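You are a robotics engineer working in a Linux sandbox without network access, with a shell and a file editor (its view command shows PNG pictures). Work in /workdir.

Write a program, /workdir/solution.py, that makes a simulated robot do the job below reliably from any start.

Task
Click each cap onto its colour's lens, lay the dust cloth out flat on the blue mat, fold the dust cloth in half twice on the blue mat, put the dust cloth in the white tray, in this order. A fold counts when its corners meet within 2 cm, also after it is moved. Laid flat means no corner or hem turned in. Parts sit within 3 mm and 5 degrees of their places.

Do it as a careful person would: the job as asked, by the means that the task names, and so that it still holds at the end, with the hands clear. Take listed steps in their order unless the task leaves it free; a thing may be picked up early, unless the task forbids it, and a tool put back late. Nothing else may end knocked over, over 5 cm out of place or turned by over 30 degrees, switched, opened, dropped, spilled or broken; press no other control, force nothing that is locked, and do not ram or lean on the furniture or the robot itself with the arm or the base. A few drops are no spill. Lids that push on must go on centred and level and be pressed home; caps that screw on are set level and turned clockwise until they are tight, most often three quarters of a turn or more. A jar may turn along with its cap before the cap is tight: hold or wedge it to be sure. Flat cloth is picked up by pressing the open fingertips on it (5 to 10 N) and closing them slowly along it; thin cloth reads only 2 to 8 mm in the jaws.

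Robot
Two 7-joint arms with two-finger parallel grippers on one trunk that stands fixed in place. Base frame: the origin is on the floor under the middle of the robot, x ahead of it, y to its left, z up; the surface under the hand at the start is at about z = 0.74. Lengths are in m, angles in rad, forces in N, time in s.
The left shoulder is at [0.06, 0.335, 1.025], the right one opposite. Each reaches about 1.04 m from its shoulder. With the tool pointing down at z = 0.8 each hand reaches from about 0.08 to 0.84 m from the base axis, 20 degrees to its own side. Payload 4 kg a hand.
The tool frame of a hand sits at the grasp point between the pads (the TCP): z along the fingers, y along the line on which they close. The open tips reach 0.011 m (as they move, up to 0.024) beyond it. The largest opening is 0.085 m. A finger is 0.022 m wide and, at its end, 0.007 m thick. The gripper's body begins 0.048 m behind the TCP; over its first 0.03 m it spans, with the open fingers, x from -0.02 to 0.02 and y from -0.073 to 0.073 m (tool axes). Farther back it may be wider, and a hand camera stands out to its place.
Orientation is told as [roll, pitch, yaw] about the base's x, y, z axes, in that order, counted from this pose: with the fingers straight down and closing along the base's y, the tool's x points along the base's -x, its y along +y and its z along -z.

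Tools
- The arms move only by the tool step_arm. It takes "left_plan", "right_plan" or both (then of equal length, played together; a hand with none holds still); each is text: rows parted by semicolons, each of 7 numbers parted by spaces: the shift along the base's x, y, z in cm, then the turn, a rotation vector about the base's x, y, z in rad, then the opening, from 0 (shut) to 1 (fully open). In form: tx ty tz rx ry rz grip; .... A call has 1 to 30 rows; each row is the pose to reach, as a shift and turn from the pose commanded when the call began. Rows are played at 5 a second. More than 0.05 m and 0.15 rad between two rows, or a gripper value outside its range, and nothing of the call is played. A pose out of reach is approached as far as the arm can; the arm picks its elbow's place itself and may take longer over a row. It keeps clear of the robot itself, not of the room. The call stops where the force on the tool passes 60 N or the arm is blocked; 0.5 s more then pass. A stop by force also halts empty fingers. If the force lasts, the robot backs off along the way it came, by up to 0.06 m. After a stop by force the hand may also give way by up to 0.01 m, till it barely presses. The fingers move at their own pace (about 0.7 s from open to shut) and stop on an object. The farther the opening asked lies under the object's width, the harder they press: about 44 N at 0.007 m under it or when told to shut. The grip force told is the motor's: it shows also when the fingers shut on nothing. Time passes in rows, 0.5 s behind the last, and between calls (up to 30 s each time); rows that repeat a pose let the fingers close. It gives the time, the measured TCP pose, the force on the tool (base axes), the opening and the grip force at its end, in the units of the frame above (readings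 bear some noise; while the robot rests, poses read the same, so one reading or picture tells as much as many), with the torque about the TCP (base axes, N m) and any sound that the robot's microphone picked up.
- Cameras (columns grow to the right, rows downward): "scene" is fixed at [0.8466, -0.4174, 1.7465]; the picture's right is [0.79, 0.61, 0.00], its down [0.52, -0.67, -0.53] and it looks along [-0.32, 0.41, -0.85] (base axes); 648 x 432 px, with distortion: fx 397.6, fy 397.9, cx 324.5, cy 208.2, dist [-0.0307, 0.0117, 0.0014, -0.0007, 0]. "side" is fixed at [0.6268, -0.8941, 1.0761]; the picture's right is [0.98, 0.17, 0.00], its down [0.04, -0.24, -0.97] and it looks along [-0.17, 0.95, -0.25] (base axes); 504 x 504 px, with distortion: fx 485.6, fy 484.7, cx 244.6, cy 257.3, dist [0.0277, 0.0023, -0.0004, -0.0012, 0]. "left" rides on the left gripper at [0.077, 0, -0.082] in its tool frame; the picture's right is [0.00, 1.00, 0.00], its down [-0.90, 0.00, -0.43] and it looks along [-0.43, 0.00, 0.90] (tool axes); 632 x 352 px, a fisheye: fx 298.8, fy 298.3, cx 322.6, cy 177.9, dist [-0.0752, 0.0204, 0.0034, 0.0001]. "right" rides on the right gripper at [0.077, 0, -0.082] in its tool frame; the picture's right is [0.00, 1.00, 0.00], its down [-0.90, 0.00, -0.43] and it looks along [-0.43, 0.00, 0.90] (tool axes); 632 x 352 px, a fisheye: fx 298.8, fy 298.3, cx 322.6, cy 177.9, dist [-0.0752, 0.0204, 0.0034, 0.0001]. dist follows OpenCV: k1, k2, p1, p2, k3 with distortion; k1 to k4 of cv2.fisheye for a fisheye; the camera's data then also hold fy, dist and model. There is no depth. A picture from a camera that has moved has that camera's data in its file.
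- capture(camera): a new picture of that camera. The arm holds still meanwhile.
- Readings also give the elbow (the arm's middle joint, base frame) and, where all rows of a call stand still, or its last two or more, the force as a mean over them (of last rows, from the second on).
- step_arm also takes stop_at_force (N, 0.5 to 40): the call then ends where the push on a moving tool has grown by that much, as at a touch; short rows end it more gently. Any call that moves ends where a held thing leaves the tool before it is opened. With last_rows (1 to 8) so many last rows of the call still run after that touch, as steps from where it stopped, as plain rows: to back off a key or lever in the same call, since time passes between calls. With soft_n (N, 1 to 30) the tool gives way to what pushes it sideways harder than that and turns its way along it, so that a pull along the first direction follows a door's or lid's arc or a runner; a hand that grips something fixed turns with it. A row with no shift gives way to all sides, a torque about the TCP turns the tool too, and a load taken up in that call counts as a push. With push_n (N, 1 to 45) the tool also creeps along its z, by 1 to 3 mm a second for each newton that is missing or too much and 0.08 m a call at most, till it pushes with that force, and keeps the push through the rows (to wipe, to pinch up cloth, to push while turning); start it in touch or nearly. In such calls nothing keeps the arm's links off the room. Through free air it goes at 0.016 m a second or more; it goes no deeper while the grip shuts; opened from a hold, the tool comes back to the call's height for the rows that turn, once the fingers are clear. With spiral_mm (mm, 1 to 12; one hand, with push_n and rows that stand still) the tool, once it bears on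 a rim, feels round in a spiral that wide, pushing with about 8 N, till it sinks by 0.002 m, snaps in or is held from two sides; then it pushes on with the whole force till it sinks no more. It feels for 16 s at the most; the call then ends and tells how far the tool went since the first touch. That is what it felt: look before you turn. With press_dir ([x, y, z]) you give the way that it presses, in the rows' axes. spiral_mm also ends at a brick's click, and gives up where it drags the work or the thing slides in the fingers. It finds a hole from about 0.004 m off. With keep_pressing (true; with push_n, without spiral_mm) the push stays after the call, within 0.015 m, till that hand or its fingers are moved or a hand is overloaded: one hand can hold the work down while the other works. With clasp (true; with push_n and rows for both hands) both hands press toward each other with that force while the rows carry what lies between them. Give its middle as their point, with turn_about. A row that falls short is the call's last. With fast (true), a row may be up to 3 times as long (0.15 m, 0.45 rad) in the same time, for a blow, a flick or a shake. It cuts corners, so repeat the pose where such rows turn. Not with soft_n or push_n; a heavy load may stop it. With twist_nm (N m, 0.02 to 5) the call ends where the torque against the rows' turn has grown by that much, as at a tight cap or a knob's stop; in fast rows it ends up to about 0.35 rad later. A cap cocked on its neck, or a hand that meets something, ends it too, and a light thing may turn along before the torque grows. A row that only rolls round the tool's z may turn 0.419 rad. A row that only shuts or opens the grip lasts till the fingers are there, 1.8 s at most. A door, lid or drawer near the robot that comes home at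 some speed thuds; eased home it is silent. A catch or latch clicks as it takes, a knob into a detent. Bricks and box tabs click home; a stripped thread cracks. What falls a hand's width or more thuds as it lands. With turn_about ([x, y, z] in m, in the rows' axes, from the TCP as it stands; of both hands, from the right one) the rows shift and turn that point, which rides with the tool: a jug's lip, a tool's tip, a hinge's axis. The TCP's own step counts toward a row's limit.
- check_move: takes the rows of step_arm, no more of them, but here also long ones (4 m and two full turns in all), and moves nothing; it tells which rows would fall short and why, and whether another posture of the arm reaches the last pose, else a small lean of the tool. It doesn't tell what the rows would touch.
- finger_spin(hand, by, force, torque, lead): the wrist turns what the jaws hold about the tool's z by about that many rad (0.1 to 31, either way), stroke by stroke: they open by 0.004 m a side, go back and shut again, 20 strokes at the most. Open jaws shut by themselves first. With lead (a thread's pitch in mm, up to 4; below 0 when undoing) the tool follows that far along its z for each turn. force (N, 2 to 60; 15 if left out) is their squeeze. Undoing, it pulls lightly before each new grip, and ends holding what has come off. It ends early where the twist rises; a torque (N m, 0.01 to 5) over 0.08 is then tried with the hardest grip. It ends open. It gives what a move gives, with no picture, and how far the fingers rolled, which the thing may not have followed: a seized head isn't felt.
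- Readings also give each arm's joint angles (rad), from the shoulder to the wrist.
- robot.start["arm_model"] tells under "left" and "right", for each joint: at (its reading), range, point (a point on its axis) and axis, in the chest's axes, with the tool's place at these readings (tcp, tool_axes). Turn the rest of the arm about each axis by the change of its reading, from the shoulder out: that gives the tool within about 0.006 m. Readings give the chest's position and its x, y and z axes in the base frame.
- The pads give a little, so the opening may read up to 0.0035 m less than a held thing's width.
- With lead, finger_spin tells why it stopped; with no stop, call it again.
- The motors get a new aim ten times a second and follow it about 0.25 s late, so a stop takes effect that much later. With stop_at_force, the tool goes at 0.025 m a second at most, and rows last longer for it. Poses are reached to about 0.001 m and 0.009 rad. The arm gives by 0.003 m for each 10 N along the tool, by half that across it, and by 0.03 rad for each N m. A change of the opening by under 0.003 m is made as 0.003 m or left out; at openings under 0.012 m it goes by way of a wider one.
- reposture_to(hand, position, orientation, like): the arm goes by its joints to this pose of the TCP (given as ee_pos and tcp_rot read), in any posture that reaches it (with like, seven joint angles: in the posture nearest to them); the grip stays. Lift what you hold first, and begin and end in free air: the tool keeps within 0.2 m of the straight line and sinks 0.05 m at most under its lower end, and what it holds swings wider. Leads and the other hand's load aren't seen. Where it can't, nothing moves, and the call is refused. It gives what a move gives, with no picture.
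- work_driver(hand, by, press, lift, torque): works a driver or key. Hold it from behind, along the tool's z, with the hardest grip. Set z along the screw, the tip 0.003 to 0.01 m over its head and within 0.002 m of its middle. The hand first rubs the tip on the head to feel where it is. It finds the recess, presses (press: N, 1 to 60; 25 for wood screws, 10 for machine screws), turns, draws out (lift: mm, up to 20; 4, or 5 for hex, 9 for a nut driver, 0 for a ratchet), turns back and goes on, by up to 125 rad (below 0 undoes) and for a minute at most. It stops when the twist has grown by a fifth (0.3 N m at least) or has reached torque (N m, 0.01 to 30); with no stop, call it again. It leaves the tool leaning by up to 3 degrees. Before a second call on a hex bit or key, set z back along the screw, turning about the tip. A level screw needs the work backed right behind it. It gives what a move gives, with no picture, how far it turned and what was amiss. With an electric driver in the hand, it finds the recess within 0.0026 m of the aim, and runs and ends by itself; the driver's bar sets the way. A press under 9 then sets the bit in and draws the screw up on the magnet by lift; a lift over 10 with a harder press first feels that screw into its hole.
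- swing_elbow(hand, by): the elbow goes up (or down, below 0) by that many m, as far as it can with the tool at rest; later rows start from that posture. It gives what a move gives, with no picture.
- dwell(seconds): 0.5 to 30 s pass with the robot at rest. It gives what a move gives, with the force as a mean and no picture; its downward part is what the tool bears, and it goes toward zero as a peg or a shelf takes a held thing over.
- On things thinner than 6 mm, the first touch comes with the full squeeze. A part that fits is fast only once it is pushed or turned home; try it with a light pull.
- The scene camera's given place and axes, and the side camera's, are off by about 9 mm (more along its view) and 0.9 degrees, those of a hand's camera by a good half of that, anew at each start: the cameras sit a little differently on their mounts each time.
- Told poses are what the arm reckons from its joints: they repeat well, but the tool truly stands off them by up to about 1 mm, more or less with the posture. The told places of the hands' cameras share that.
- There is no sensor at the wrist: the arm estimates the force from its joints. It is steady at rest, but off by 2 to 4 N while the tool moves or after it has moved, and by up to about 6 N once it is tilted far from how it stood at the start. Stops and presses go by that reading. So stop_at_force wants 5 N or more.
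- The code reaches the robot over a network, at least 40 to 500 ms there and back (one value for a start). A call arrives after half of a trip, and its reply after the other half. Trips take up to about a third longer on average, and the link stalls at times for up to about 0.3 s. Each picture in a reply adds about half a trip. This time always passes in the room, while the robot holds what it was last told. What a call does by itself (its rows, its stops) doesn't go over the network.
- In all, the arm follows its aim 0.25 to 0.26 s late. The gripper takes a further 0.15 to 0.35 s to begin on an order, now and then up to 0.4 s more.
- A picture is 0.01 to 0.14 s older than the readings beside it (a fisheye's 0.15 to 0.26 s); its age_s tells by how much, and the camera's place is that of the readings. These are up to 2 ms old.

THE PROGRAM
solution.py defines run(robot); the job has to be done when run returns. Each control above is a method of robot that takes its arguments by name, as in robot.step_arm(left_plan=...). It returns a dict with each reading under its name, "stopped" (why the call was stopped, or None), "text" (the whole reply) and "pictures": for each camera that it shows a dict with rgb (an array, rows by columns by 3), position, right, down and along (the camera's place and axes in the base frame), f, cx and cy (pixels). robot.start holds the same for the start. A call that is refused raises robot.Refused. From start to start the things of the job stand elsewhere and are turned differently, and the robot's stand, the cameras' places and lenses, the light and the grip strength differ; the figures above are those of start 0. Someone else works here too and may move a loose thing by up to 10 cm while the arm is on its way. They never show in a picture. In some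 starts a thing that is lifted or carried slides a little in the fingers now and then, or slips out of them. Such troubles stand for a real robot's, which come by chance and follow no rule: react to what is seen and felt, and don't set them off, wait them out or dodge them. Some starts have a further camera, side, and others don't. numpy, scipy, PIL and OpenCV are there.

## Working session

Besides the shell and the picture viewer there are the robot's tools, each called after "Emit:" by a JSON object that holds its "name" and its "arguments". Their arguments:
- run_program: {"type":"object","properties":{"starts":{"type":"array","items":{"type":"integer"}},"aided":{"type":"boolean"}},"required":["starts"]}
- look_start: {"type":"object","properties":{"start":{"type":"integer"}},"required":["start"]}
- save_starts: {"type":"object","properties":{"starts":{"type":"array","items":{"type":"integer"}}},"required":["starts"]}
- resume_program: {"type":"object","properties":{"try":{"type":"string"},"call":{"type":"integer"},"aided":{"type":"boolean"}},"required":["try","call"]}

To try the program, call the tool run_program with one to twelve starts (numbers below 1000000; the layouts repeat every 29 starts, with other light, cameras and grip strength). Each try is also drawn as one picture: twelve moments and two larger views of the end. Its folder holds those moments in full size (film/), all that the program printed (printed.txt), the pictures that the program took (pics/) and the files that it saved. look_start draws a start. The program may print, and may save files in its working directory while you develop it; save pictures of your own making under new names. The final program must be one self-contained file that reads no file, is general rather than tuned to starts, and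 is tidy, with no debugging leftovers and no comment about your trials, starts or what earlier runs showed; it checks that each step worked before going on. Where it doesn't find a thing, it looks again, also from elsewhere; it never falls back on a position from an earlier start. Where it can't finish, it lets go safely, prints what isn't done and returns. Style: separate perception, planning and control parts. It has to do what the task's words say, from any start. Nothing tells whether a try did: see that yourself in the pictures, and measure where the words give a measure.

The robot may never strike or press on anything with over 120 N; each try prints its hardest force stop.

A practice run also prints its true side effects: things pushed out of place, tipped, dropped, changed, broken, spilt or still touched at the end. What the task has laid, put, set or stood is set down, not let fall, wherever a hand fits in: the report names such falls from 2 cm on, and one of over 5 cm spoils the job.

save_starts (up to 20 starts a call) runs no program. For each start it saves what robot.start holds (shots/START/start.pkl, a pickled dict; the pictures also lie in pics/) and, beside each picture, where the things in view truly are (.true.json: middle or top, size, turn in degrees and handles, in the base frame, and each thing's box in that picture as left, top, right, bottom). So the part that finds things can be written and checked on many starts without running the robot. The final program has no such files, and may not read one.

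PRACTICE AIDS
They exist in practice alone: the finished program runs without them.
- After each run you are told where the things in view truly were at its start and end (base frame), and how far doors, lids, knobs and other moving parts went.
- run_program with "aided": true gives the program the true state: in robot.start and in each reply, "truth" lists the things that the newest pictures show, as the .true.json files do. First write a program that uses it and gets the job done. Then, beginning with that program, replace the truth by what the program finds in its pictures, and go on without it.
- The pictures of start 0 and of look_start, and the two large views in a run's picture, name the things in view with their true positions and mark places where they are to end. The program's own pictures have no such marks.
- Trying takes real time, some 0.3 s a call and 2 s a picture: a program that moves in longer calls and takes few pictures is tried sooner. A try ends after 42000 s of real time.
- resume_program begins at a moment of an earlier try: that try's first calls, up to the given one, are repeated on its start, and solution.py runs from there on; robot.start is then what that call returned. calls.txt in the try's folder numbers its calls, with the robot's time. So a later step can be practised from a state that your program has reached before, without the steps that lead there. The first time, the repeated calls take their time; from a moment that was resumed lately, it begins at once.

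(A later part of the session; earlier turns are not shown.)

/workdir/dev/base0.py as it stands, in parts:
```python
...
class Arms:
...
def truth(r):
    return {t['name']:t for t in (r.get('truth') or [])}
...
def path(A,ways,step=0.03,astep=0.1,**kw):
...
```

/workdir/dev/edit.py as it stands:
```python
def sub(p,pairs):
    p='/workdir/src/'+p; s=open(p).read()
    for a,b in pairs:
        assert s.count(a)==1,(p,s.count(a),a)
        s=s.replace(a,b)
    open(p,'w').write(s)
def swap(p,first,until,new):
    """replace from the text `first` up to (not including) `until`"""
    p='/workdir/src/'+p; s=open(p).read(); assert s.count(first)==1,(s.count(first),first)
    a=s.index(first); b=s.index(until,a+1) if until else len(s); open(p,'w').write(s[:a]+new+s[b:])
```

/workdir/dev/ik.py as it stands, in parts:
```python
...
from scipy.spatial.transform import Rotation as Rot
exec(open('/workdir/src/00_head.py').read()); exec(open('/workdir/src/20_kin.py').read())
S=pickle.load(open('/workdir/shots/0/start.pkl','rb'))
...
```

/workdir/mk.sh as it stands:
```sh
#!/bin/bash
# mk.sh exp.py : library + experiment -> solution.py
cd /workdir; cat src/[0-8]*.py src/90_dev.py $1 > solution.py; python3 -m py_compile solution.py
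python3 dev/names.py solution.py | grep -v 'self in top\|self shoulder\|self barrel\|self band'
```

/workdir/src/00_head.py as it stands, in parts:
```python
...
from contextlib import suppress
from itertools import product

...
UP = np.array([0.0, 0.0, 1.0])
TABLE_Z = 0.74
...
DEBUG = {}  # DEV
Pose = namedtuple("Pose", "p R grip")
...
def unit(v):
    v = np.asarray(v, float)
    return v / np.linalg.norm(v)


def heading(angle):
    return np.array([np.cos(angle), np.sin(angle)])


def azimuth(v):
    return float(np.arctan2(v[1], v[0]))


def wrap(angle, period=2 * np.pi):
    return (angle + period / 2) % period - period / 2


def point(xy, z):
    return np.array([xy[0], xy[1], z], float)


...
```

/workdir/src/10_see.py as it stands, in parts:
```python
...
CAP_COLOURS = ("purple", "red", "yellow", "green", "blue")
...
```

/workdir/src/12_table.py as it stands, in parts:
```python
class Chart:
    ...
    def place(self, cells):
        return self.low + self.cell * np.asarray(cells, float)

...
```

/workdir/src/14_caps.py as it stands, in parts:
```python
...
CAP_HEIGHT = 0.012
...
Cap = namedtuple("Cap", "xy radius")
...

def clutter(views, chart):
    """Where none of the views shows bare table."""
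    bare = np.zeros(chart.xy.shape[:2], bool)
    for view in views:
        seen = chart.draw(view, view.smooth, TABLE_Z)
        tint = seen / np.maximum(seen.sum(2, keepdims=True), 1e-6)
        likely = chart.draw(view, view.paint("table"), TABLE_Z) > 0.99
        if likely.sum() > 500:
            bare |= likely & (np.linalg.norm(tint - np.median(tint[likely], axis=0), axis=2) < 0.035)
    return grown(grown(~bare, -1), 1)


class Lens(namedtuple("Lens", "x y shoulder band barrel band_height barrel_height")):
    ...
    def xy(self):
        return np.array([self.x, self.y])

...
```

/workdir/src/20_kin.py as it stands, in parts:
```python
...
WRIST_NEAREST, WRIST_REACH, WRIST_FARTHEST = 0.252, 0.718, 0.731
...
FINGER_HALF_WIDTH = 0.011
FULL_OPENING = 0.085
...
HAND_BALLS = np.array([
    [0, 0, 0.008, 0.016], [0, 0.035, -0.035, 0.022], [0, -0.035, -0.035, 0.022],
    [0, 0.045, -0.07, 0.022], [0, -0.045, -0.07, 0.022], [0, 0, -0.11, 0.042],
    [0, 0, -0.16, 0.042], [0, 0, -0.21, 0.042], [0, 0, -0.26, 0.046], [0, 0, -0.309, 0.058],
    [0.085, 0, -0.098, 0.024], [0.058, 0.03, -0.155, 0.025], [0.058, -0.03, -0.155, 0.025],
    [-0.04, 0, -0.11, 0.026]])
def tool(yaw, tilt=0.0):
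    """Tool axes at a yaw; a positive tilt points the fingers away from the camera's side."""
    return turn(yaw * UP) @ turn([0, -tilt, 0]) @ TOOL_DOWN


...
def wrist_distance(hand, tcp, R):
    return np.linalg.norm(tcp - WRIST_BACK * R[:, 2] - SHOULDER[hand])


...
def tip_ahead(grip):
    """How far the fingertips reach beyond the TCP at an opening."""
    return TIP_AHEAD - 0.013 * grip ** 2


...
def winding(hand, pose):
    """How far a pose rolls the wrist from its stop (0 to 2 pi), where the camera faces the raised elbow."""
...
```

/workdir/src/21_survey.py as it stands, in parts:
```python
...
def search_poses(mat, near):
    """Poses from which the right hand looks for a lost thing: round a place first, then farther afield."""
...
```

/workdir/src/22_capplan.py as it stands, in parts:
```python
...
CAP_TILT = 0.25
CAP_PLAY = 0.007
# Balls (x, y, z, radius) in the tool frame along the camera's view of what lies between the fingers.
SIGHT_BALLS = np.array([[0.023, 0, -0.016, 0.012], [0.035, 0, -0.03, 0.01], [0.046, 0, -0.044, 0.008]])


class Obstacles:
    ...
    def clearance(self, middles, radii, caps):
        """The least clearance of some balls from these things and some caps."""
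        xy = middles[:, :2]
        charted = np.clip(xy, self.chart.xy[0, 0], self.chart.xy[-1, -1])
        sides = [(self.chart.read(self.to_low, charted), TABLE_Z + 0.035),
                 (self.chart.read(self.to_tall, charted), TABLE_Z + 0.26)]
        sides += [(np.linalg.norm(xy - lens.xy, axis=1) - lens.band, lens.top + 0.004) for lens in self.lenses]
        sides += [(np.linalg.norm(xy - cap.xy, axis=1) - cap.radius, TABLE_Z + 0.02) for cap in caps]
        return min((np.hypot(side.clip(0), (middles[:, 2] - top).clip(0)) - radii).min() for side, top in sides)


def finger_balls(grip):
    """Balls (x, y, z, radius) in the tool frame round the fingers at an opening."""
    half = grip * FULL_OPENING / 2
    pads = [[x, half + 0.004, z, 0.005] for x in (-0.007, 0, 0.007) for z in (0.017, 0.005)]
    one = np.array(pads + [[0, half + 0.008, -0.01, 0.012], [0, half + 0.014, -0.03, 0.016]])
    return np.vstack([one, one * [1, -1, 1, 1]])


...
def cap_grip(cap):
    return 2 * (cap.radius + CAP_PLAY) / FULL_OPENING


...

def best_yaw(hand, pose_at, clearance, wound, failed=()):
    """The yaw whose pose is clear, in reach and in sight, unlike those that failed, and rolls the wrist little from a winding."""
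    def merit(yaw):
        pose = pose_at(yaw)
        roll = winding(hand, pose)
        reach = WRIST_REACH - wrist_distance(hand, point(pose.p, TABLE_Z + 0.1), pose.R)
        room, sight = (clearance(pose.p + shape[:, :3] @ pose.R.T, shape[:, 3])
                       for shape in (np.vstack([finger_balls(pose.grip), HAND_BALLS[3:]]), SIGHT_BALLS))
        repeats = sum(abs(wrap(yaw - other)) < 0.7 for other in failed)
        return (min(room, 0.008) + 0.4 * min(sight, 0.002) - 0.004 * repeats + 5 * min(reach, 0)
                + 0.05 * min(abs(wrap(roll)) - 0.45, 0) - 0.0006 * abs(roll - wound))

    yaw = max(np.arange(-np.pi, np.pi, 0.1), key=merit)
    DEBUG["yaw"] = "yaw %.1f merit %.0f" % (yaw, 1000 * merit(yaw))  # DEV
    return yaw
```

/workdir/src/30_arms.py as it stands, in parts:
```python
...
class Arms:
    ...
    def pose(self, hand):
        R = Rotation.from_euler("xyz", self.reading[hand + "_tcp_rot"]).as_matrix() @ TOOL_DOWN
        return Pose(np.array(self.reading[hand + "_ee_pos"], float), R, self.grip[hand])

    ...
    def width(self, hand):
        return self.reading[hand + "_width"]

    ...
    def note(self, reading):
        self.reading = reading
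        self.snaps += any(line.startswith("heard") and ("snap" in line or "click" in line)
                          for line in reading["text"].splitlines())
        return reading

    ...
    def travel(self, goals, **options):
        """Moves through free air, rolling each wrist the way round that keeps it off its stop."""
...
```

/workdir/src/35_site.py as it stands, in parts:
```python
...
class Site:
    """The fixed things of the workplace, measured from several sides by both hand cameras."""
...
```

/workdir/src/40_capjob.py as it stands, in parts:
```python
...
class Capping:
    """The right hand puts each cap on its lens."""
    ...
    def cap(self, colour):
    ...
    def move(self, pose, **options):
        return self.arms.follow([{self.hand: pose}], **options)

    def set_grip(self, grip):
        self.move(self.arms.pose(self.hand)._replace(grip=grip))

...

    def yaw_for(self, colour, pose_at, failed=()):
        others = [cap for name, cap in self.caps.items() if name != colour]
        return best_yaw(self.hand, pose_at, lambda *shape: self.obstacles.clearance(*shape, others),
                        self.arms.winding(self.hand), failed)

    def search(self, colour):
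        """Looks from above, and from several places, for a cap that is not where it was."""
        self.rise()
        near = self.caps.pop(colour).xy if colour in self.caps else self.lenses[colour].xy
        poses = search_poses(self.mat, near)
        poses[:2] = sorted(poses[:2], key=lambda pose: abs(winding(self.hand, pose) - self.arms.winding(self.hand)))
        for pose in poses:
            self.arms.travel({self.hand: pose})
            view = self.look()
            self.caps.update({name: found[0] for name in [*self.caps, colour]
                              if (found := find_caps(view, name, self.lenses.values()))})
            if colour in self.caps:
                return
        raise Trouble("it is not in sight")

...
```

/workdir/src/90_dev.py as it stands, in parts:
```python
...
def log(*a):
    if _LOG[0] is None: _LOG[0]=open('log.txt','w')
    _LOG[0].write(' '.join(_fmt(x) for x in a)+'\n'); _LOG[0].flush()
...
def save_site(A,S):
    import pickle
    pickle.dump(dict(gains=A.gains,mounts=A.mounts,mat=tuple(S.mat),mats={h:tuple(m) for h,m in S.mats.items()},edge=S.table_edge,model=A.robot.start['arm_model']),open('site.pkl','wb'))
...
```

View /workdir/v/m.png

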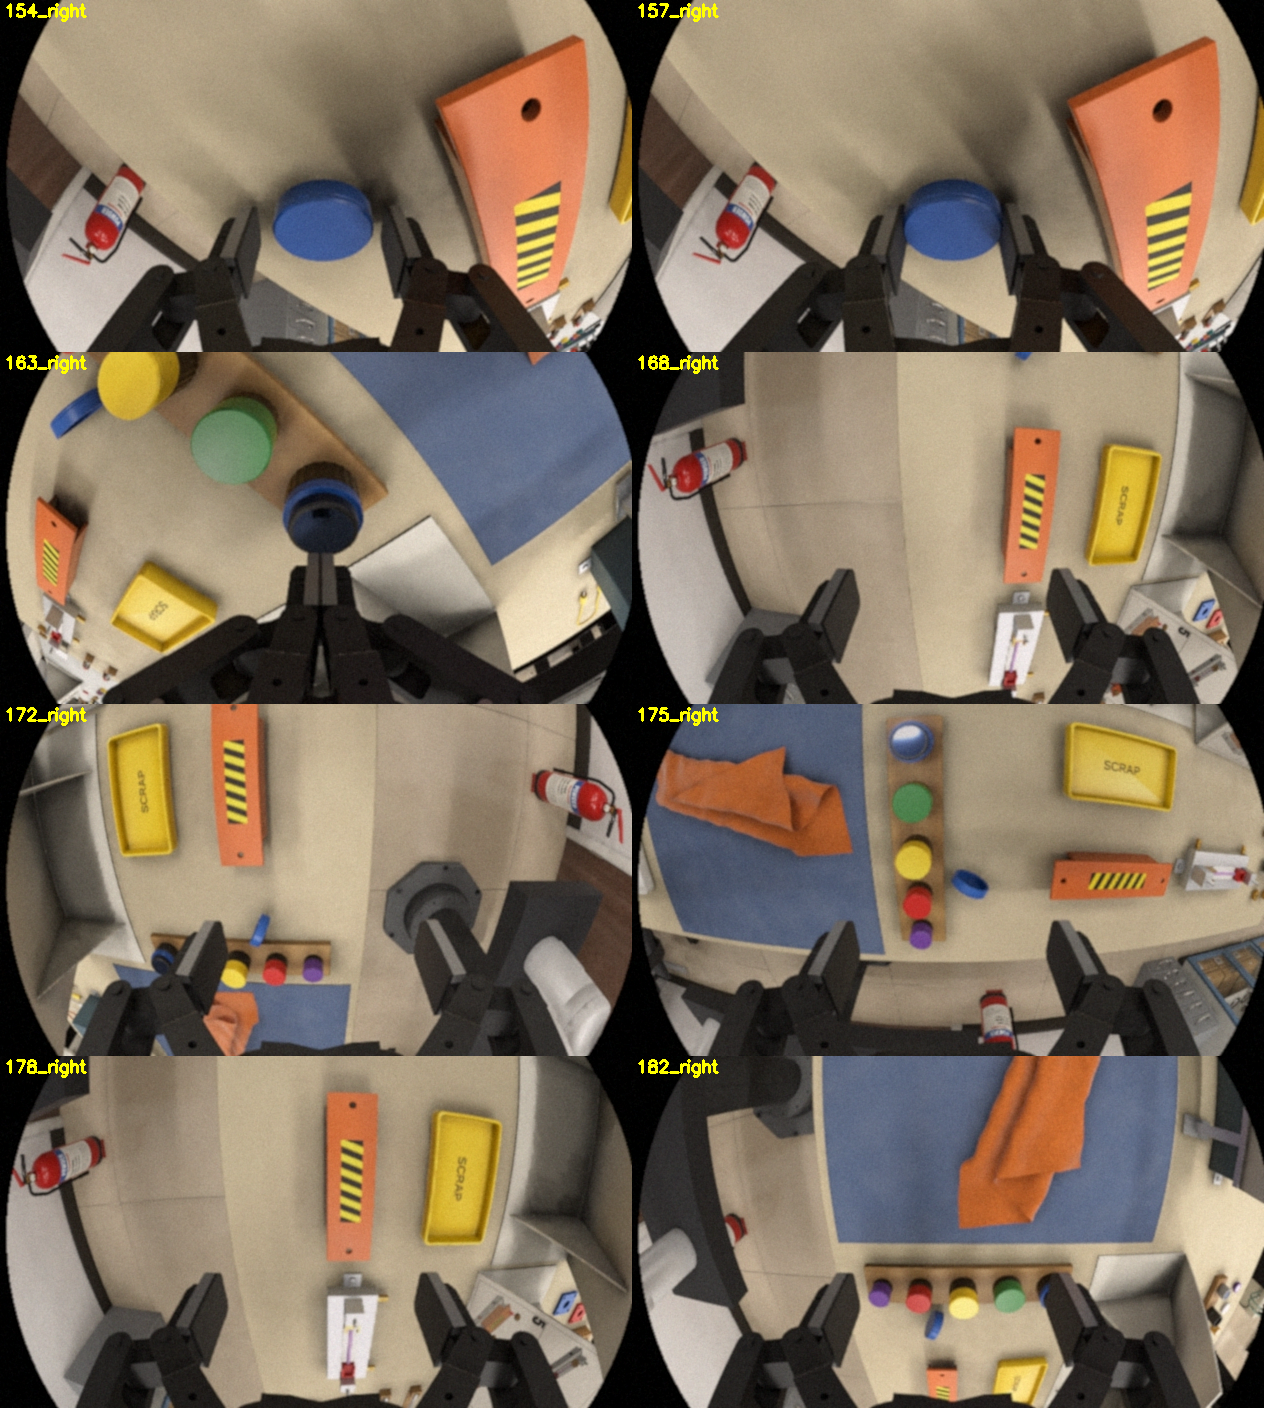

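```bash
cd /workdir && echo "tries with the caps:"; grep -l -E "^(Done|Not done)" runs/*/printed.txt | wc -l; grep -H -E "cap: (it left|it is not|it did not|it sat|it has slid)" runs/*/printed.txt | sed 's#runs/##; s#/printed.txt##' | uniq -c; cat dev/lib.py dev/edit.py; cat exp/full.py; ls shots | head -3; cat shots/0/pics/000_scene.true.json 2>/dev/null | head -c 2500; cat src/14_caps.py | grep -n DEV; grep -n DEV src/40_capjob.py src/22_capplan.py
```

```text
tries with the caps:
88
      2 045_start16:blue cap: it is not in sight
      1 159_start23:blue cap: it has slid in the fingers
      1 162_start104:purple cap: it has slid in the fingers
      1 162_start111:yellow cap: it has slid in the fingers
      2 162_start154:red cap: it did not find its seat
      1 162_start72:red cap: it has slid in the fingers
      5 162_start95:green cap: it is not on its lens
      1 167_start1006:red cap: it left the fingers on the way
      1 188_start1021:red cap: it left the fingers on the way
      1 188_start1023:blue cap: it has slid in the fingers
      1 189_start1026:blue cap: it left the fingers on the way
      8 198_start1040:blue cap: it is not in sight
import sys,glob,json,pickle; sys.path.insert(0,'/workdir/dev'); sys.path.insert(0,'/workdir')
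from cam import load; from layouts import things; from montage import montage
for _f in sorted(glob.glob('/workdir/src/[0-8]*.py')): exec(compile(open(_f).read(),_f,'exec'))
def files(r,call):
    """pictures taken by the captures that follow this dwell call"""
    r='/workdir/runs/'+r; L=[l.split() for l in open(r+'/calls.txt') if len(l.split())>3 and l.split()[0].isdigit()]
    caps=[int(l[0]) for l in L if l[3]=='capture']; fs=[f for f in sorted(glob.glob(r+'/pics/*.png')) if not f.split('/')[-1].startswith('000')]
    caps=caps[len(caps)-len(fs):]; out=[]; k=call+1
    while k in caps: out.append(fs[caps.index(k)]); k+=1
    return out
def views(r,call):
    d=pickle.load(open(f'/workdir/runs/{r}/site.pkl','rb'))
    return [View(load(f),d['mounts'][h:=f.split('_')[-1][:-4]],gain(r,h)) for f in files(r,call)],Rectangle(*d['mat'])
def dwells(r):
    return [(int(l.split()[0]),float(l.split()[1])) for l in open(f'/workdir/runs/{r}/calls.txt') if len(l.split())>3 and l.split()[3]=='dwell']
def at(r,t): return min(dwells(r),key=lambda d:abs(d[1]-t))[0]
def crop(v,xy,h,size=330,z=0.748):
    P=v.project(np.array([[xy[0]+i*h,xy[1]+j*h,z] for i in(-1,1) for j in(-1,1)])); c=v.project(np.array([xy[0],xy[1],z])); n=int(np.ptp(P,axis=0).max())
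    return cv2.resize(cv2.getRectSubPix(v.rgb[:,:,::-1].copy(),(n,n),tuple(map(float,c))),(size,size),interpolation=cv2.INTER_CUBIC)

def gain(r,h):
    try: return gain_for(load(f'/workdir/runs/{r}/pics/000_{h}.png'))
    except Exception: return 1.0
def sub(p,pairs):
    p='/workdir/src/'+p; s=open(p).read()
    for a,b in pairs:
        assert s.count(a)==1,(p,s.count(a),a)
        s=s.replace(a,b)
    open(p,'w').write(s)
def swap(p,first,until,new):
    """replace from the text `first` up to (not including) `until`"""
    p='/workdir/src/'+p; s=open(p).read(); assert s.count(first)==1,(s.count(first),first)
    a=s.index(first); b=s.index(until,a+1) if until else len(s); open(p,'w').write(s[:a]+new+s[b:])
CLOTH_TRIES=4
_run=run
def run(robot):
    try: _run(robot)
    except Exception as e:
        import traceback; log('CRASH',traceback.format_exc()[-900:])
0
1
10
{"time_s": 0.0, "things": [{"name": "purple lens cap", "centre": [0.678, -0.304, 0.746], "size": [0.028, 0.028, 0.012], "yaw": -99.0, "tilt": 0, "foot_top_z": [0.74, 0.752], "box": [291, 354, 303, 367]}, {"name": "red lens cap", "centre": [0.549, -0.31, 0.746], "size": [0.032, 0.032, 0.012], "yaw": -93.0, "tilt": 0, "foot_top_z": [0.74, 0.752], "box": [249, 322, 262, 336]}, {"name": "yellow lens cap", "centre": [0.474, -0.306, 0.746], "size": [0.036, 0.036, 0.012], "yaw": -72.0, "tilt": 0, "foot_top_z": [0.74, 0.752], "box": [228, 303, 243, 318]}, {"name": "green lens cap", "centre": [0.754, -0.298, 0.746], "size": [0.04, 0.04, 0.012], "yaw": -80.0, "tilt": 0, "foot_top_z": [0.74, 0.752], "box": [314, 370, 331, 389]}, {"name": "blue lens cap", "centre": [0.472, -0.378, 0.746], "size": [0.044, 0.044, 0.012], "yaw": 99.0, "tilt": 0, "foot_top_z": [0.74, 0.752], "box": [204, 323, 224, 341]}, {"name": "dust cloth",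 "centre": [0.632, 0.123, 0.751], "corners": [[0.691, 0.296, 0.749], [0.472, -0.053, 0.743], [0.557, -0.065, 0.75], [0.803, 0.276, 0.755]], "top_z": 0.775, "own_corners": [[0.472, -0.053, 0.743], [0.631, -0.012, 0.743], [0.796, 0.29, 0.761], [0.654, 0.249, 0.743]], "lies_open": 0.39, "box": [298, 197, 460, 261]}, {"name": "blue mat", "top": [0.675, 0.09, 0.742], "size": [0.5, 0.46], "yaw": -90.0}, {"name": "white tray", "top": [0.618, 0.49, 0.744], "size": [0.205, 0.255], "yaw": -83.0}, {"name": "chamber cover", "centre": [0.58, -0.47, 0.757], "size": [0.188, 0.05, 0.035], "yaw": -90.0, "tilt": 0, "foot_top_z": [0.74, 0.775], "box": [175, 349, 252, 436]}, {"name": "scrap tray", "centre": [0.72, -0.47, 0.751], "size": [0.165, 0.09, 0.022], "yaw": -90.0, "tilt": 0, "foot_top_z": [0.74, 0.762], "box": [234, 390, 301, 436]}]}63:    DEBUG["held"] = "%d %.2f" % (len(painted), covered)  # DEV
111:    DEBUG.setdefault("ring", []).append(best[0])  # DEV
130:    DEBUG["lens"] = (np.median(np.abs(errors(lens))), len(errors(lens)))  # DEV
168:    DEBUG["seat"] = (top is not None and top[:2] - lens.xy, "bright %.2f closed %.2f %.2f %.2f" % (bright, *closed))  # DEV
src/40_capjob.py:45:                log("TROUBLE", colour, trouble)  # DEV
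src/40_capjob.py:94:        log(colour, cap, DEBUG["yaw"])  # DEV
src/40_capjob.py:111:        log(" grasp", middle, there, DEBUG.get("held"))  # DEV
src/40_capjob.py:141:        log(" carry", DEBUG["yaw"], "slid", there is not None and there - above, DEBUG["held"], self.arms.width(self.hand))  # DEV
src/40_capjob.py:156:        log(" seat", self.arms.snaps - snaps, seat, DEBUG["seat"], true_cap(self.arms, colour))  # DEV
src/40_capjob.py:172:            log(" push depth %.4f" % depth, self.arms.force(self.hand)[2], [l[-28:] for l in self.arms.reading["text"].splitlines() if "went since" in l], str(self.arms.reading["stopped"])[30:75])  # DEV
src/40_capjob.py:207:        log(" press", self.arms.snaps - snaps, self.arms.force(self.hand) / 1000, self.arms.pose(self.hand).p - top)  # DEV
src/40_capjob.py:212:            log(" more", self.arms.snaps - snaps, self.arms.force(self.hand) / 1000, self.arms.pose(self.hand).p - top)  # DEV
src/22_capplan.py:71:    DEBUG["yaw"] = "yaw %.1f merit %.0f" % (yaw, 1000 * merit(yaw))  # DEV
```

```bash
cd /workdir && python3 - <<'E'
import sys; sys.path.insert(0,'dev')
from edit import sub,swap
swap('22_capplan.py','def best_yaw(',None,'''def pose_merit(hand, pose, clearance, wound):
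    """High where a pose is clear, in reach and in sight, and rolls the wrist little from a winding."""
    roll = winding(hand, pose)
    reach = WRIST_REACH - wrist_distance(hand, point(pose.p, TABLE_Z + 0.1), pose.R)
    room, sight = (clearance(pose.p + shape[:, :3] @ pose.R.T, shape[:, 3])
                   for shape in (np.vstack([finger_balls(pose.grip), HAND_BALLS[3:]]), SIGHT_BALLS))
    return (min(room, 0.008) + 0.4 * min(sight, 0.002) + 5 * min(reach, 0)
            + 0.05 * min(abs(wrap(roll)) - 0.45, 0) - 0.0006 * abs(roll - wound))


def best_yaw(pose_at, merit, failed=()):
    """The yaw whose pose has most merit, and that is unlike those that failed."""
    yaw = max(YAWS, key=lambda yaw: merit(pose_at(yaw)) - 0.004 * sum(abs(wrap(yaw - other)) < 0.7 for other in failed))  # DEV
    DEBUG["yaw"] = "yaw %.1f merit %.0f" % (yaw, 1000 * merit(pose_at(yaw)))  # DEV
    return yaw  # DEV
    return max(YAWS, key=lambda yaw: merit(pose_at(yaw)) - 0.004 * sum(abs(wrap(yaw - other)) < 0.7 for other in failed))


class RightingPlan:
    """Takes a fallen cap across its level diameter, and sets it down on a free spot, up to a quarter turn nearer to upright."""

    def __init__(self, disc, spot, merit):
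        self.disc, self.spot = disc, spot
        yaws = azimuth(disc.axis) + np.array([0, np.pi]) if abs(disc.axis[2]) < 0.98 else YAWS[::2]
        holds = [(yaw, tilt) for yaw in yaws for tilt in np.linspace(-0.6, 0.6, 5)]
        yaw, tilt = max(holds, key=lambda hold: merit(self.holding(*hold)) + 0.004 * self.turned(*hold)[0])
        self.take, last_tilt = self.holding(yaw, tilt), self.turned(yaw, tilt)[1]
        sideways = [way * np.pi / 2 + off for way in (1, -1) for off in (-0.4, -0.2, 0, 0.2, 0.4)]
        self.leave = max((self.setting_down(tool(yaw, last_tilt)) for yaw in sideways), key=merit)
        DEBUG["right"] = "yaw %.1f tilt %.1f -> %.2f up %.2f merits %.0f %.0f" % (yaw, tilt, last_tilt, self.turned(yaw, tilt)[0], 1000 * merit(self.take), 1000 * merit(self.leave))  # DEV

    def with_tips_at(self, tips, R):
        lowest = TABLE_Z + FINGER_HALF_WIDTH * abs(R[2, 0]) + 0.001
        ahead = tip_ahead(2 * self.disc.radius / FULL_OPENING)
        return Pose(point(tips, max(tips[2], lowest)) - ahead * R[:, 2], R, cap_grip(self.disc))

    def holding(self, yaw, tilt):
        R = tool(yaw, tilt)
        return self.with_tips_at(self.disc.middle + 0.004 * R[:, 2], R)

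    def turned(self, yaw, tilt):
        """How far up the axis of the cap so held can be brought, and the tilt that does it."""
        axis = self.disc.axis @ tool(yaw, tilt)
        return max((tool(0, last)[2] @ axis, last) for last in np.linspace(*TILT_RANGE, 33))

    def setting_down(self, R):
        change = R @ self.take.R.T
        middle = point(self.spot, TABLE_Z + self.disc._replace(axis=change @ self.disc.axis).half_height)
        tips = self.take.p + tip_ahead(2 * self.disc.radius / FULL_OPENING) * self.take.R[:, 2]
        return self.with_tips_at(middle + change @ (tips - self.disc.middle), R)
''')
sub('22_capplan.py',[('CAP_PLAY = 0.007\n','CAP_PLAY = 0.007\nYAWS = np.arange(-np.pi, np.pi, 0.1)\n# Between these tilts, the hand and its camera stay clear of a table that the fingertips touch.\nTILT_RANGE = (-1.0, 0.6)\n'),
('''.min() for side, top in sides)
''','''.min() for side, top in sides)

    def free_spot(self, caps):
        """The place beside the lenses that is farthest from these things, some caps and the table's front."""
        x = self.chart.xy[..., 0]
        rooms = [self.to_low, x - x.min() - 0.02, max(lens.x for lens in self.lenses) - x,
                 *(np.linalg.norm(self.chart.xy - cap.xy, axis=2) - cap.radius for cap in caps)]
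        room = np.min(rooms, 0) - 0.05 * np.abs(self.chart.xy[..., 1] - self.lenses[0].y)
        return self.chart.place(np.unravel_index(room.argmax(), room.shape))
''')])
sub('14_caps.py',[('def clutter(views, chart):','''class Disc(namedtuple("Disc", "middle axis radius")):
    """A cap in any pose; its axis points to its closed face."""

    @property
    def half_height(self):
        return self.radius * np.hypot(*self.axis[:2]) + CAP_HEIGHT / 2 * abs(self.axis[2])


def clutter(views, chart):''')])
swap('40_capjob.py','    def yaw_for(','    def search(','''    def others(self, colour):
        return [cap for name, cap in self.caps.items() if name != colour]

    def merit_for(self, colour):
        clearance = partial(self.obstacles.clearance, caps=self.others(colour))
        return partial(pose_merit, self.hand, clearance=clearance, wound=self.arms.winding(self.hand))

    def yaw_for(self, colour, pose_at, failed=()):
        return best_yaw(pose_at, self.merit_for(colour), failed)

    def set_right(self, plan):
        over_cap, over_spot = ({self.hand: pose._replace(p=point(pose.p, self.carry_z + 0.06))} for pose in (plan.take, plan.leave))
        self.arms.travel(over_cap)
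        self.lower(plan.take)
        self.set_grip(0)
        log("  took", DEBUG["right"], self.arms.width(self.hand), self.arms.pose(self.hand).p - plan.take.p)  # DEV
        self.move(over_cap[self.hand]._replace(grip=0))
        self.arms.travel({self.hand: over_spot[self.hand]._replace(grip=0)})
        self.lower(plan.leave._replace(grip=0))
        log("  left", self.arms.width(self.hand), self.arms.pose(self.hand).p - plan.leave.p, self.arms.reading["right_joint angles"])  # DEV
        self.set_grip(plan.leave.grip)
        self.move(over_spot[self.hand])

    def lower(self, pose):
        self.move(pose._replace(p=pose.p + 0.025 * UP))
        self.move(pose, stop_at_force=8)

''')
sub('00_head.py',[('from itertools import product','from functools import partial\nfrom itertools import product')])
E
cat > exp/u1.py <<'E'
import pickle
def ring_poses(xy): return [Pose(point(xy-0.02*heading(y),TABLE_Z+0.13),tool(y),1) for y in (np.pi/3,np.pi,-np.pi/3)]
def run(robot):
    data=[]
    try:
        A=Arms(robot); S=Site(A); save_site(A,S); C=Capping(A,S); h='right'
        k=int(A.reading['time_s']*1000+S.mat.x*1e6)%5
        for colour in (CAP_COLOURS[k],CAP_COLOURS[(k+2)%5]):
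            C.search(colour); cap=C.caps[colour]; disc=Disc(point(cap.xy,TABLE_Z+0.006),-UP,cap.radius)
            for q in range(4):
                spot=C.obstacles.free_spot(C.others(colour))
                plan=RightingPlan(disc,spot,C.merit_for(colour)); C.set_right(plan)
                axis=plan.leave.R@plan.take.R.T@disc.axis; axis=unit(point(axis,0)) if abs(axis[2])<0.2 else -UP
                disc=Disc(None,axis,cap.radius); disc=disc._replace(middle=point(spot,TABLE_Z+disc.half_height))
                pics=[]
                for p in sorted(ring_poses(spot)+search_poses(C.mat,spot)[:1],key=lambda p:abs(winding(h,p)-A.winding(h))):
                    A.travel({h:p}); A.note(robot.dwell(seconds=0.5)); r=A.note(robot.capture(camera=h)); pics.append(r['pictures'][h])
                t=truth(r).get(colour+' lens cap'); log(colour,q,'want',disc.middle,'true',np.array(t['centre']),t['tilt'],t['yaw'])
                A.note(robot.dwell(seconds=0.5))
                data.append(dict(colour=colour,pics=pics,true=t,mount=A.mounts[h],gain=A.gains[h],lenses=[tuple(l) for l in C.lenses.values()],axis=axis*(1 if q>1 else -1),radius=cap.radius))
                disc=disc._replace(middle=np.array(t['centre']))
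            C.caps[colour]=Cap(disc.middle[:2],cap.radius)
    except Exception as e:
        import traceback; log('CRASH',traceback.format_exc()[-900:])
    pickle.dump(data,open('data.pkl','wb'))
E
./mk.sh exp/u1.py
```

```text
ATTR? self radius 373
ATTR? self axis 373
ATTR? self axis 373
```

Emit:
{"name": "run_program", "arguments": {"starts": [320,321], "aided": true}}

```text
start 320: the program ran to its end; ended at 56 s after 34 calls; force stops 0; side effects: none; picture: runs/199_start320/film.png
truly, at the start (base frame, m): purple lens cap middle [0.628, -0.434, 0.746], turned 169.0 degrees; red lens cap middle [0.605, -0.488, 0.746], turned 172.0 degrees; yellow lens cap middle [0.453, -0.407, 0.746], turned 108.0 degrees; green lens cap middle [0.717, -0.48, 0.746], turned 87.0 degrees; blue lens cap middle [0.522, -0.451, 0.746], turned 7.0 degrees; dust cloth middle [0.711, -0.026, 0.751], its own corners [[0.548, -0.199, 0.743], [0.708, -0.161, 0.743], [0.881, 0.137, 0.761], [0.736, 0.1, 0.743]], 39% lying open; blue mat top [0.675, -0.06, 0.742], turned -90.0 degrees; white tray top [0.643, 0.329, 0.744], turned -85.0 degrees; chamber cover middle [0.58, -0.62, 0.757], turned -90.0 degrees
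truly, at the end (base frame, m): purple lens cap middle [0.628, -0.434, 0.746], turned 169.0 degrees; red lens cap middle [0.605, -0.488, 0.746], turned 172.0 degrees; yellow lens cap middle [0.49, -0.536, 0.758], turned -11.0 degrees; green lens cap middle [0.717, -0.48, 0.746], turned 87.0 degrees; blue lens cap middle [0.522, -0.451, 0.746], turned 7.0 degrees; dust cloth middle [0.711, -0.026, 0.751], its own corners [[0.548, -0.199, 0.743], [0.708, -0.161, 0.743], [0.881, 0.137, 0.761], [0.736, 0.1, 0.743]], 39% lying open; blue mat top [0.675, -0.06, 0.742], turned -90.0 degrees; white tray top [0.643, 0.329, 0.744], turned -85.0 degrees; chamber cover middle [0.58, -0.62, 0.757], turned -90.0 degrees; white tray middle [0.643, 0.329, 0.755], turned -85.0 degrees; scrap tray middle [0.72, -0.62, 0.751], turned -90.0 degrees; microscope leaflet middle [0.901, -0.54, 0.873], turned 90.0 degrees

start 321: the program ran to its end; ended at 43 s after 33 calls; force stops 0; side effects: none; picture: runs/199_start321/film.png
truly, at the start (base frame, m): purple lens cap middle [0.605, -0.489, 0.746], turned 126.0 degrees; red lens cap middle [0.674, -0.447, 0.746], turned -110.0 degrees; yellow lens cap middle [0.461, -0.474, 0.746], turned 21.0 degrees; green lens cap middle [0.743, -0.454, 0.746], turned -83.0 degrees; blue lens cap middle [0.536, -0.446, 0.746], turned -97.0 degrees; dust cloth middle [0.643, -0.078, 0.751], its own corners [[0.497, -0.265, 0.743], [0.652, -0.212, 0.743], [0.798, 0.099, 0.763], [0.656, 0.049, 0.743]], 39% lying open; blue mat top [0.675, -0.06, 0.742], turned -90.0 degrees; white tray top [0.658, 0.339, 0.744], turned -93.0 degrees; chamber cover middle [0.58, -0.62, 0.757], turned -90.0 degrees; scrap tray middle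 [0.72, -0.62, 0.751], turned -90.0 degrees
truly, at the end (base frame, m): purple lens cap middle [0.605, -0.489, 0.746], turned 126.0 degrees; red lens cap middle [0.674, -0.447, 0.746], turned -110.0 degrees; yellow lens cap middle [0.498, -0.543, 0.758], turned -11.0 degrees; green lens cap middle [0.743, -0.454, 0.746], turned -83.0 degrees; blue lens cap middle [0.536, -0.446, 0.746], turned -97.0 degrees; dust cloth middle [0.643, -0.078, 0.751], its own corners [[0.497, -0.265, 0.743], [0.652, -0.212, 0.743], [0.798, 0.099, 0.763], [0.656, 0.049, 0.743]], 39% lying open; blue mat top [0.675, -0.06, 0.742], turned -90.0 degrees; white tray top [0.658, 0.339, 0.744], turned -93.0 degrees; chamber cover middle [0.58, -0.62, 0.757], turned -90.0 degrees; scrap tray middle [0.72, -0.62, 0.751], turned -90.0 degrees; white tray middle [0.658, 0.339, 0.755], turned -93.0 degrees; microscope leaflet middle [0.901, -0.54, 0.873], turned 90.0 degrees
```

```bash
cd /workdir && for d in runs/199_*; do echo $d; cut -c1-250 $d/log.txt; done
```

```text
runs/199_start320
  took yaw 0.3 tilt 0.6 -> -1.00 up 0.03 merits 8 8 0.0360 [0.9 0.3 0.7]
  left 0.0360 [-0.5 0.3 -0.2] (-1.1120 1.2930 -0.4640 1.1470 -0.3190 1.4100 2.3530)
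CRASH Traceback (most recent call last):
  File "solution.py", line 2268, in run
    A.travel({h:p}); A.note(robot.dwell(seconds=0.5)); r=A.note(robot.capture(camera=h)); pics.append(r['pictures'][h])
    ~~~~~~~~^^^^^^^
  File "solution.py", line 1460, in travel
    shortest = swing_and_roll(self.pose(hand).R, goal.R)[1]
                              ~~~~~~~~~^^^^^^
  File "solution.py", line 1382, in pose
    R = Rotation.from_euler("xyz", self.reading[hand + "_tcp_rot"]).as_matrix() @ TOOL_DOWN
                                   ~~~~~~~~~~~~^^^^^^^^^^^^^^^^^^^
KeyError: 'right_tcp_rot'

runs/199_start321
  took yaw -1.3 tilt 0.6 -> -1.00 up 0.03 merits 8 8 0.0356 [-0.3 -0.5 0.7]
  left 0.0356 [0.4 0.2 -0.7] (-1.0610 1.2830 -0.3400 1.1080 -0.4170 1.4660 2.4120)
CRASH Traceback (most recent call last):
  File "solution.py", line 2268, in run
    A.travel({h:p}); A.note(robot.dwell(seconds=0.5)); r=A.note(robot.capture(camera=h)); pics.append(r['pictures'][h])
    ~~~~~~~~^^^^^^^
  File "solution.py", line 1460, in travel
    shortest = swing_and_roll(self.pose(hand).R, goal.R)[1]
                              ~~~~~~~~~^^^^^^
  File "solution.py", line 1382, in pose
    R = Rotation.from_euler("xyz", self.reading[hand + "_tcp_rot"]).as_matrix() @ TOOL_DOWN
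                                   ~~~~~~~~~~~~^^^^^^^^^^^^^^^^^^^
KeyError: 'right_tcp_rot'
```

```bash
cd /workdir && sed -i 's/r=A.note(robot.capture(camera=h))/r=robot.capture(camera=h)/' exp/u1.py && ./mk.sh exp/u1.py >/dev/null
```

```text
(no output)
```

Emit:
{"name": "run_program", "arguments": {"starts": [322,323,324,325,326,327], "aided": true}}

```text
start 322: the program ran to its end; ended at 324 s after 208 calls; force stops 0; side effects: none; picture: runs/200_start322/film.png
truly, at the start (base frame, m): purple lens cap middle [0.68, -0.404, 0.746], turned -147.0 degrees; red lens cap middle [0.59, -0.352, 0.746], turned 109.0 degrees; yellow lens cap middle [0.658, -0.336, 0.746], turned -20.0 degrees; green lens cap middle [0.749, -0.363, 0.746], turned -108.0 degrees; blue lens cap middle [0.487, -0.395, 0.746], turned -19.0 degrees; dust cloth middle [0.631, 0.083, 0.751], its own corners [[0.51, -0.122, 0.743], [0.657, -0.049, 0.743], [0.758, 0.28, 0.761], [0.627, 0.211, 0.743]], 38% lying open; blue mat top [0.675, 0.04, 0.742], turned -90.0 degrees; white tray top [0.673, 0.436, 0.744], turned -91.0 degrees; chamber cover middle [0.58, -0.52, 0.757], turned -90.0 degrees; scrap tray middle [0.72, -0.52, 0.751], turned -90.0 degrees
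truly, at the end (base frame, m): purple lens cap middle [0.68, -0.404, 0.746], turned -147.0 degrees; red lens cap middle [0.492, -0.485, 0.746], turned -85.0 degrees; yellow lens cap middle [0.658, -0.336, 0.746], turned -20.0 degrees; green lens cap middle [0.749, -0.363, 0.746], turned -108.0 degrees; blue lens cap middle [0.52, -0.363, 0.762], turned 179.0 degrees; dust cloth middle [0.631, 0.083, 0.751], its own corners [[0.51, -0.122, 0.743], [0.657, -0.049, 0.743], [0.758, 0.28, 0.761], [0.627, 0.211, 0.743]], 38% lying open; blue mat top [0.675, 0.04, 0.742], turned -90.0 degrees; white tray top [0.673, 0.436, 0.744], turned -91.0 degrees; chamber cover middle [0.58, -0.52, 0.757], turned -90.0 degrees; scrap tray middle [0.72, -0.52, 0.751], turned -90.0 degrees; white tray middle [0.673, 0.436, 0.755], turned -91.0 degrees; microscope leaflet middle [0.901, -0.44, 0.873], turned 90.0 degrees

start 323: the program ran to its end; ended at 92 s after 65 calls; force stops 0; side effects: none; picture: runs/200_start323/film.png
truly, at the start (base frame, m): purple lens cap middle [0.671, -0.426, 0.746], turned -11.0 degrees; red lens cap middle [0.643, -0.478, 0.746], turned -110.0 degrees; yellow lens cap middle [0.497, -0.482, 0.746], turned 124.0 degrees; green lens cap middle [0.738, -0.486, 0.746], turned -13.0 degrees; blue lens cap middle [0.562, -0.482, 0.746], turned -177.0 degrees; dust cloth middle [0.682, -0.032, 0.751], its own corners [[0.506, -0.194, 0.743], [0.668, -0.167, 0.743], [0.862, 0.118, 0.761], [0.715, 0.091, 0.743]], 39% lying open; blue mat top [0.675, -0.06, 0.742], turned -90.0 degrees; white tray top [0.59, 0.328, 0.744], turned -94.0 degrees; chamber cover middle [0.58, -0.62, 0.757], turned -90.0 degrees; scrap tray middle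 [0.72, -0.62, 0.751], turned -90.0 degrees; microscope leaflet middle [0.901, -0.54, 0.873], turned 90.0 degrees; white tray middle [0.59, 0.328, 0.755], turned -94.0 degrees
truly, at the end (base frame, m):

start 324: the program ran to its end; ended at 185 s after 103 calls; force stops 0; side effects: none; picture: runs/200_start324/film.png
truly, at the start (base frame, m): purple lens cap middle [0.689, -0.5, 0.746], turned -97.0 degrees; red lens cap middle [0.638, -0.474, 0.746], turned -36.0 degrees; yellow lens cap middle [0.476, -0.456, 0.746], turned 136.0 degrees; green lens cap middle [0.747, -0.465, 0.746], turned 13.0 degrees; blue lens cap middle [0.55, -0.464, 0.746], turned -94.0 degrees; dust cloth middle [0.68, -0.08, 0.751], its own corners [[0.527, -0.262, 0.743], [0.684, -0.214, 0.743], [0.839, 0.092, 0.763], [0.696, 0.047, 0.743]], 39% lying open; blue mat top [0.675, -0.06, 0.742], turned -90.0 degrees; white tray top [0.597, 0.33, 0.744], turned -93.0 degrees; chamber cover middle [0.58, -0.62, 0.757], turned -90.0 degrees; scrap tray middle [0.72, -0.62, 0.751], turned -90.0 degrees
truly, at the end (base frame, m): purple lens cap middle [0.689, -0.5, 0.746], turned -97.0 degrees; red lens cap middle [0.638, -0.474, 0.746], turned -36.0 degrees; yellow lens cap middle [0.47, -0.486, 0.746], turned 138.0 degrees; green lens cap middle [0.493, -0.533, 0.76], turned -12.0 degrees; blue lens cap middle [0.55, -0.464, 0.746], turned -94.0 degrees; dust cloth middle [0.68, -0.08, 0.751], its own corners [[0.527, -0.262, 0.743], [0.684, -0.214, 0.743], [0.839, 0.092, 0.763], [0.696, 0.047, 0.743]], 39% lying open; blue mat top [0.675, -0.06, 0.742], turned -90.0 degrees; white tray top [0.597, 0.33, 0.744], turned -93.0 degrees; chamber cover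 middle [0.58, -0.62, 0.757], turned -90.0 degrees; scrap tray middle [0.72, -0.62, 0.751], turned -90.0 degrees; white tray middle [0.597, 0.33, 0.755], turned -93.0 degrees; microscope leaflet middle [0.901, -0.54, 0.873], turned 90.0 degrees

start 325: the program ran to its end; ended at 165 s after 111 calls; force stops 0; side effects: none; picture: runs/200_start325/film.png
truly, at the start (base frame, m): purple lens cap middle [0.639, -0.476, 0.746], turned -38.0 degrees; red lens cap middle [0.642, -0.535, 0.746], turned 106.0 degrees; yellow lens cap middle [0.476, -0.527, 0.746], turned -172.0 degrees; green lens cap middle [0.753, -0.498, 0.746], turned -91.0 degrees; blue lens cap middle [0.537, -0.498, 0.746], turned -89.0 degrees; dust cloth middle [0.678, -0.07, 0.751], its own corners [[0.54, -0.264, 0.743], [0.694, -0.205, 0.743], [0.821, 0.115, 0.762], [0.683, 0.057, 0.743]], 39% lying open; blue mat top [0.675, -0.11, 0.742], turned -90.0 degrees; white tray top [0.72, 0.288, 0.744], turned -89.0 degrees; chamber cover middle [0.58, -0.67, 0.757], turned -90.0 degrees
truly, at the end (base frame, m):

start 326: the program ran to its end; ended at 271 s after 163 calls; force stops 0; side effects: none; picture: runs/200_start326/film.png
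truly, at the start (base frame, m): purple lens cap middle [0.68, -0.535, 0.746], turned -69.0 degrees; red lens cap middle [0.608, -0.531, 0.746], turned 180.0 degrees; yellow lens cap middle [0.454, -0.494, 0.746], turned 151.0 degrees; green lens cap middle [0.766, -0.503, 0.746], turned -88.0 degrees; blue lens cap middle [0.524, -0.535, 0.746], turned -81.0 degrees; dust cloth middle [0.64, -0.094, 0.751], its own corners [[0.561, -0.318, 0.743], [0.692, -0.219, 0.743], [0.725, 0.125, 0.762], [0.61, 0.031, 0.743]], 39% lying open; blue mat top [0.675, -0.11, 0.742], turned -90.0 degrees; white tray top [0.675, 0.291, 0.744], turned -87.0 degrees; chamber cover middle [0.58, -0.67, 0.757], turned -90.0 degrees; scrap tray middle [0.72, -0.67, 0.751], turned -90.0 degrees; white tray middle [0.675, 0.291, 0.755], turned -87.0 degrees
truly, at the end (base frame, m):

start 327: the program ran to its end; ended at 216 s after 144 calls; force stops 0; side effects: none; picture: runs/200_start327/film.png
truly, at the start (base frame, m): purple lens cap middle [0.692, -0.31, 0.746], turned 9.0 degrees; red lens cap middle [0.477, -0.403, 0.746], turned -41.0 degrees; yellow lens cap middle [0.51, -0.294, 0.746], turned -5.0 degrees; green lens cap middle [0.762, -0.327, 0.746], turned 72.0 degrees; blue lens cap middle [0.573, -0.312, 0.746], turned -97.0 degrees; dust cloth middle [0.673, 0.112, 0.751], its own corners [[0.528, -0.075, 0.743], [0.683, -0.023, 0.743], [0.826, 0.291, 0.76], [0.685, 0.24, 0.743]], 39% lying open; blue mat top [0.675, 0.09, 0.742], turned -90.0 degrees; white tray top [0.592, 0.49, 0.744], turned -88.0 degrees; chamber cover middle [0.58, -0.47, 0.757], turned -90.0 degrees; white tray middle [0.592, 0.49, 0.755], turned -88.0 degrees
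truly, at the end (base frame, m):
```

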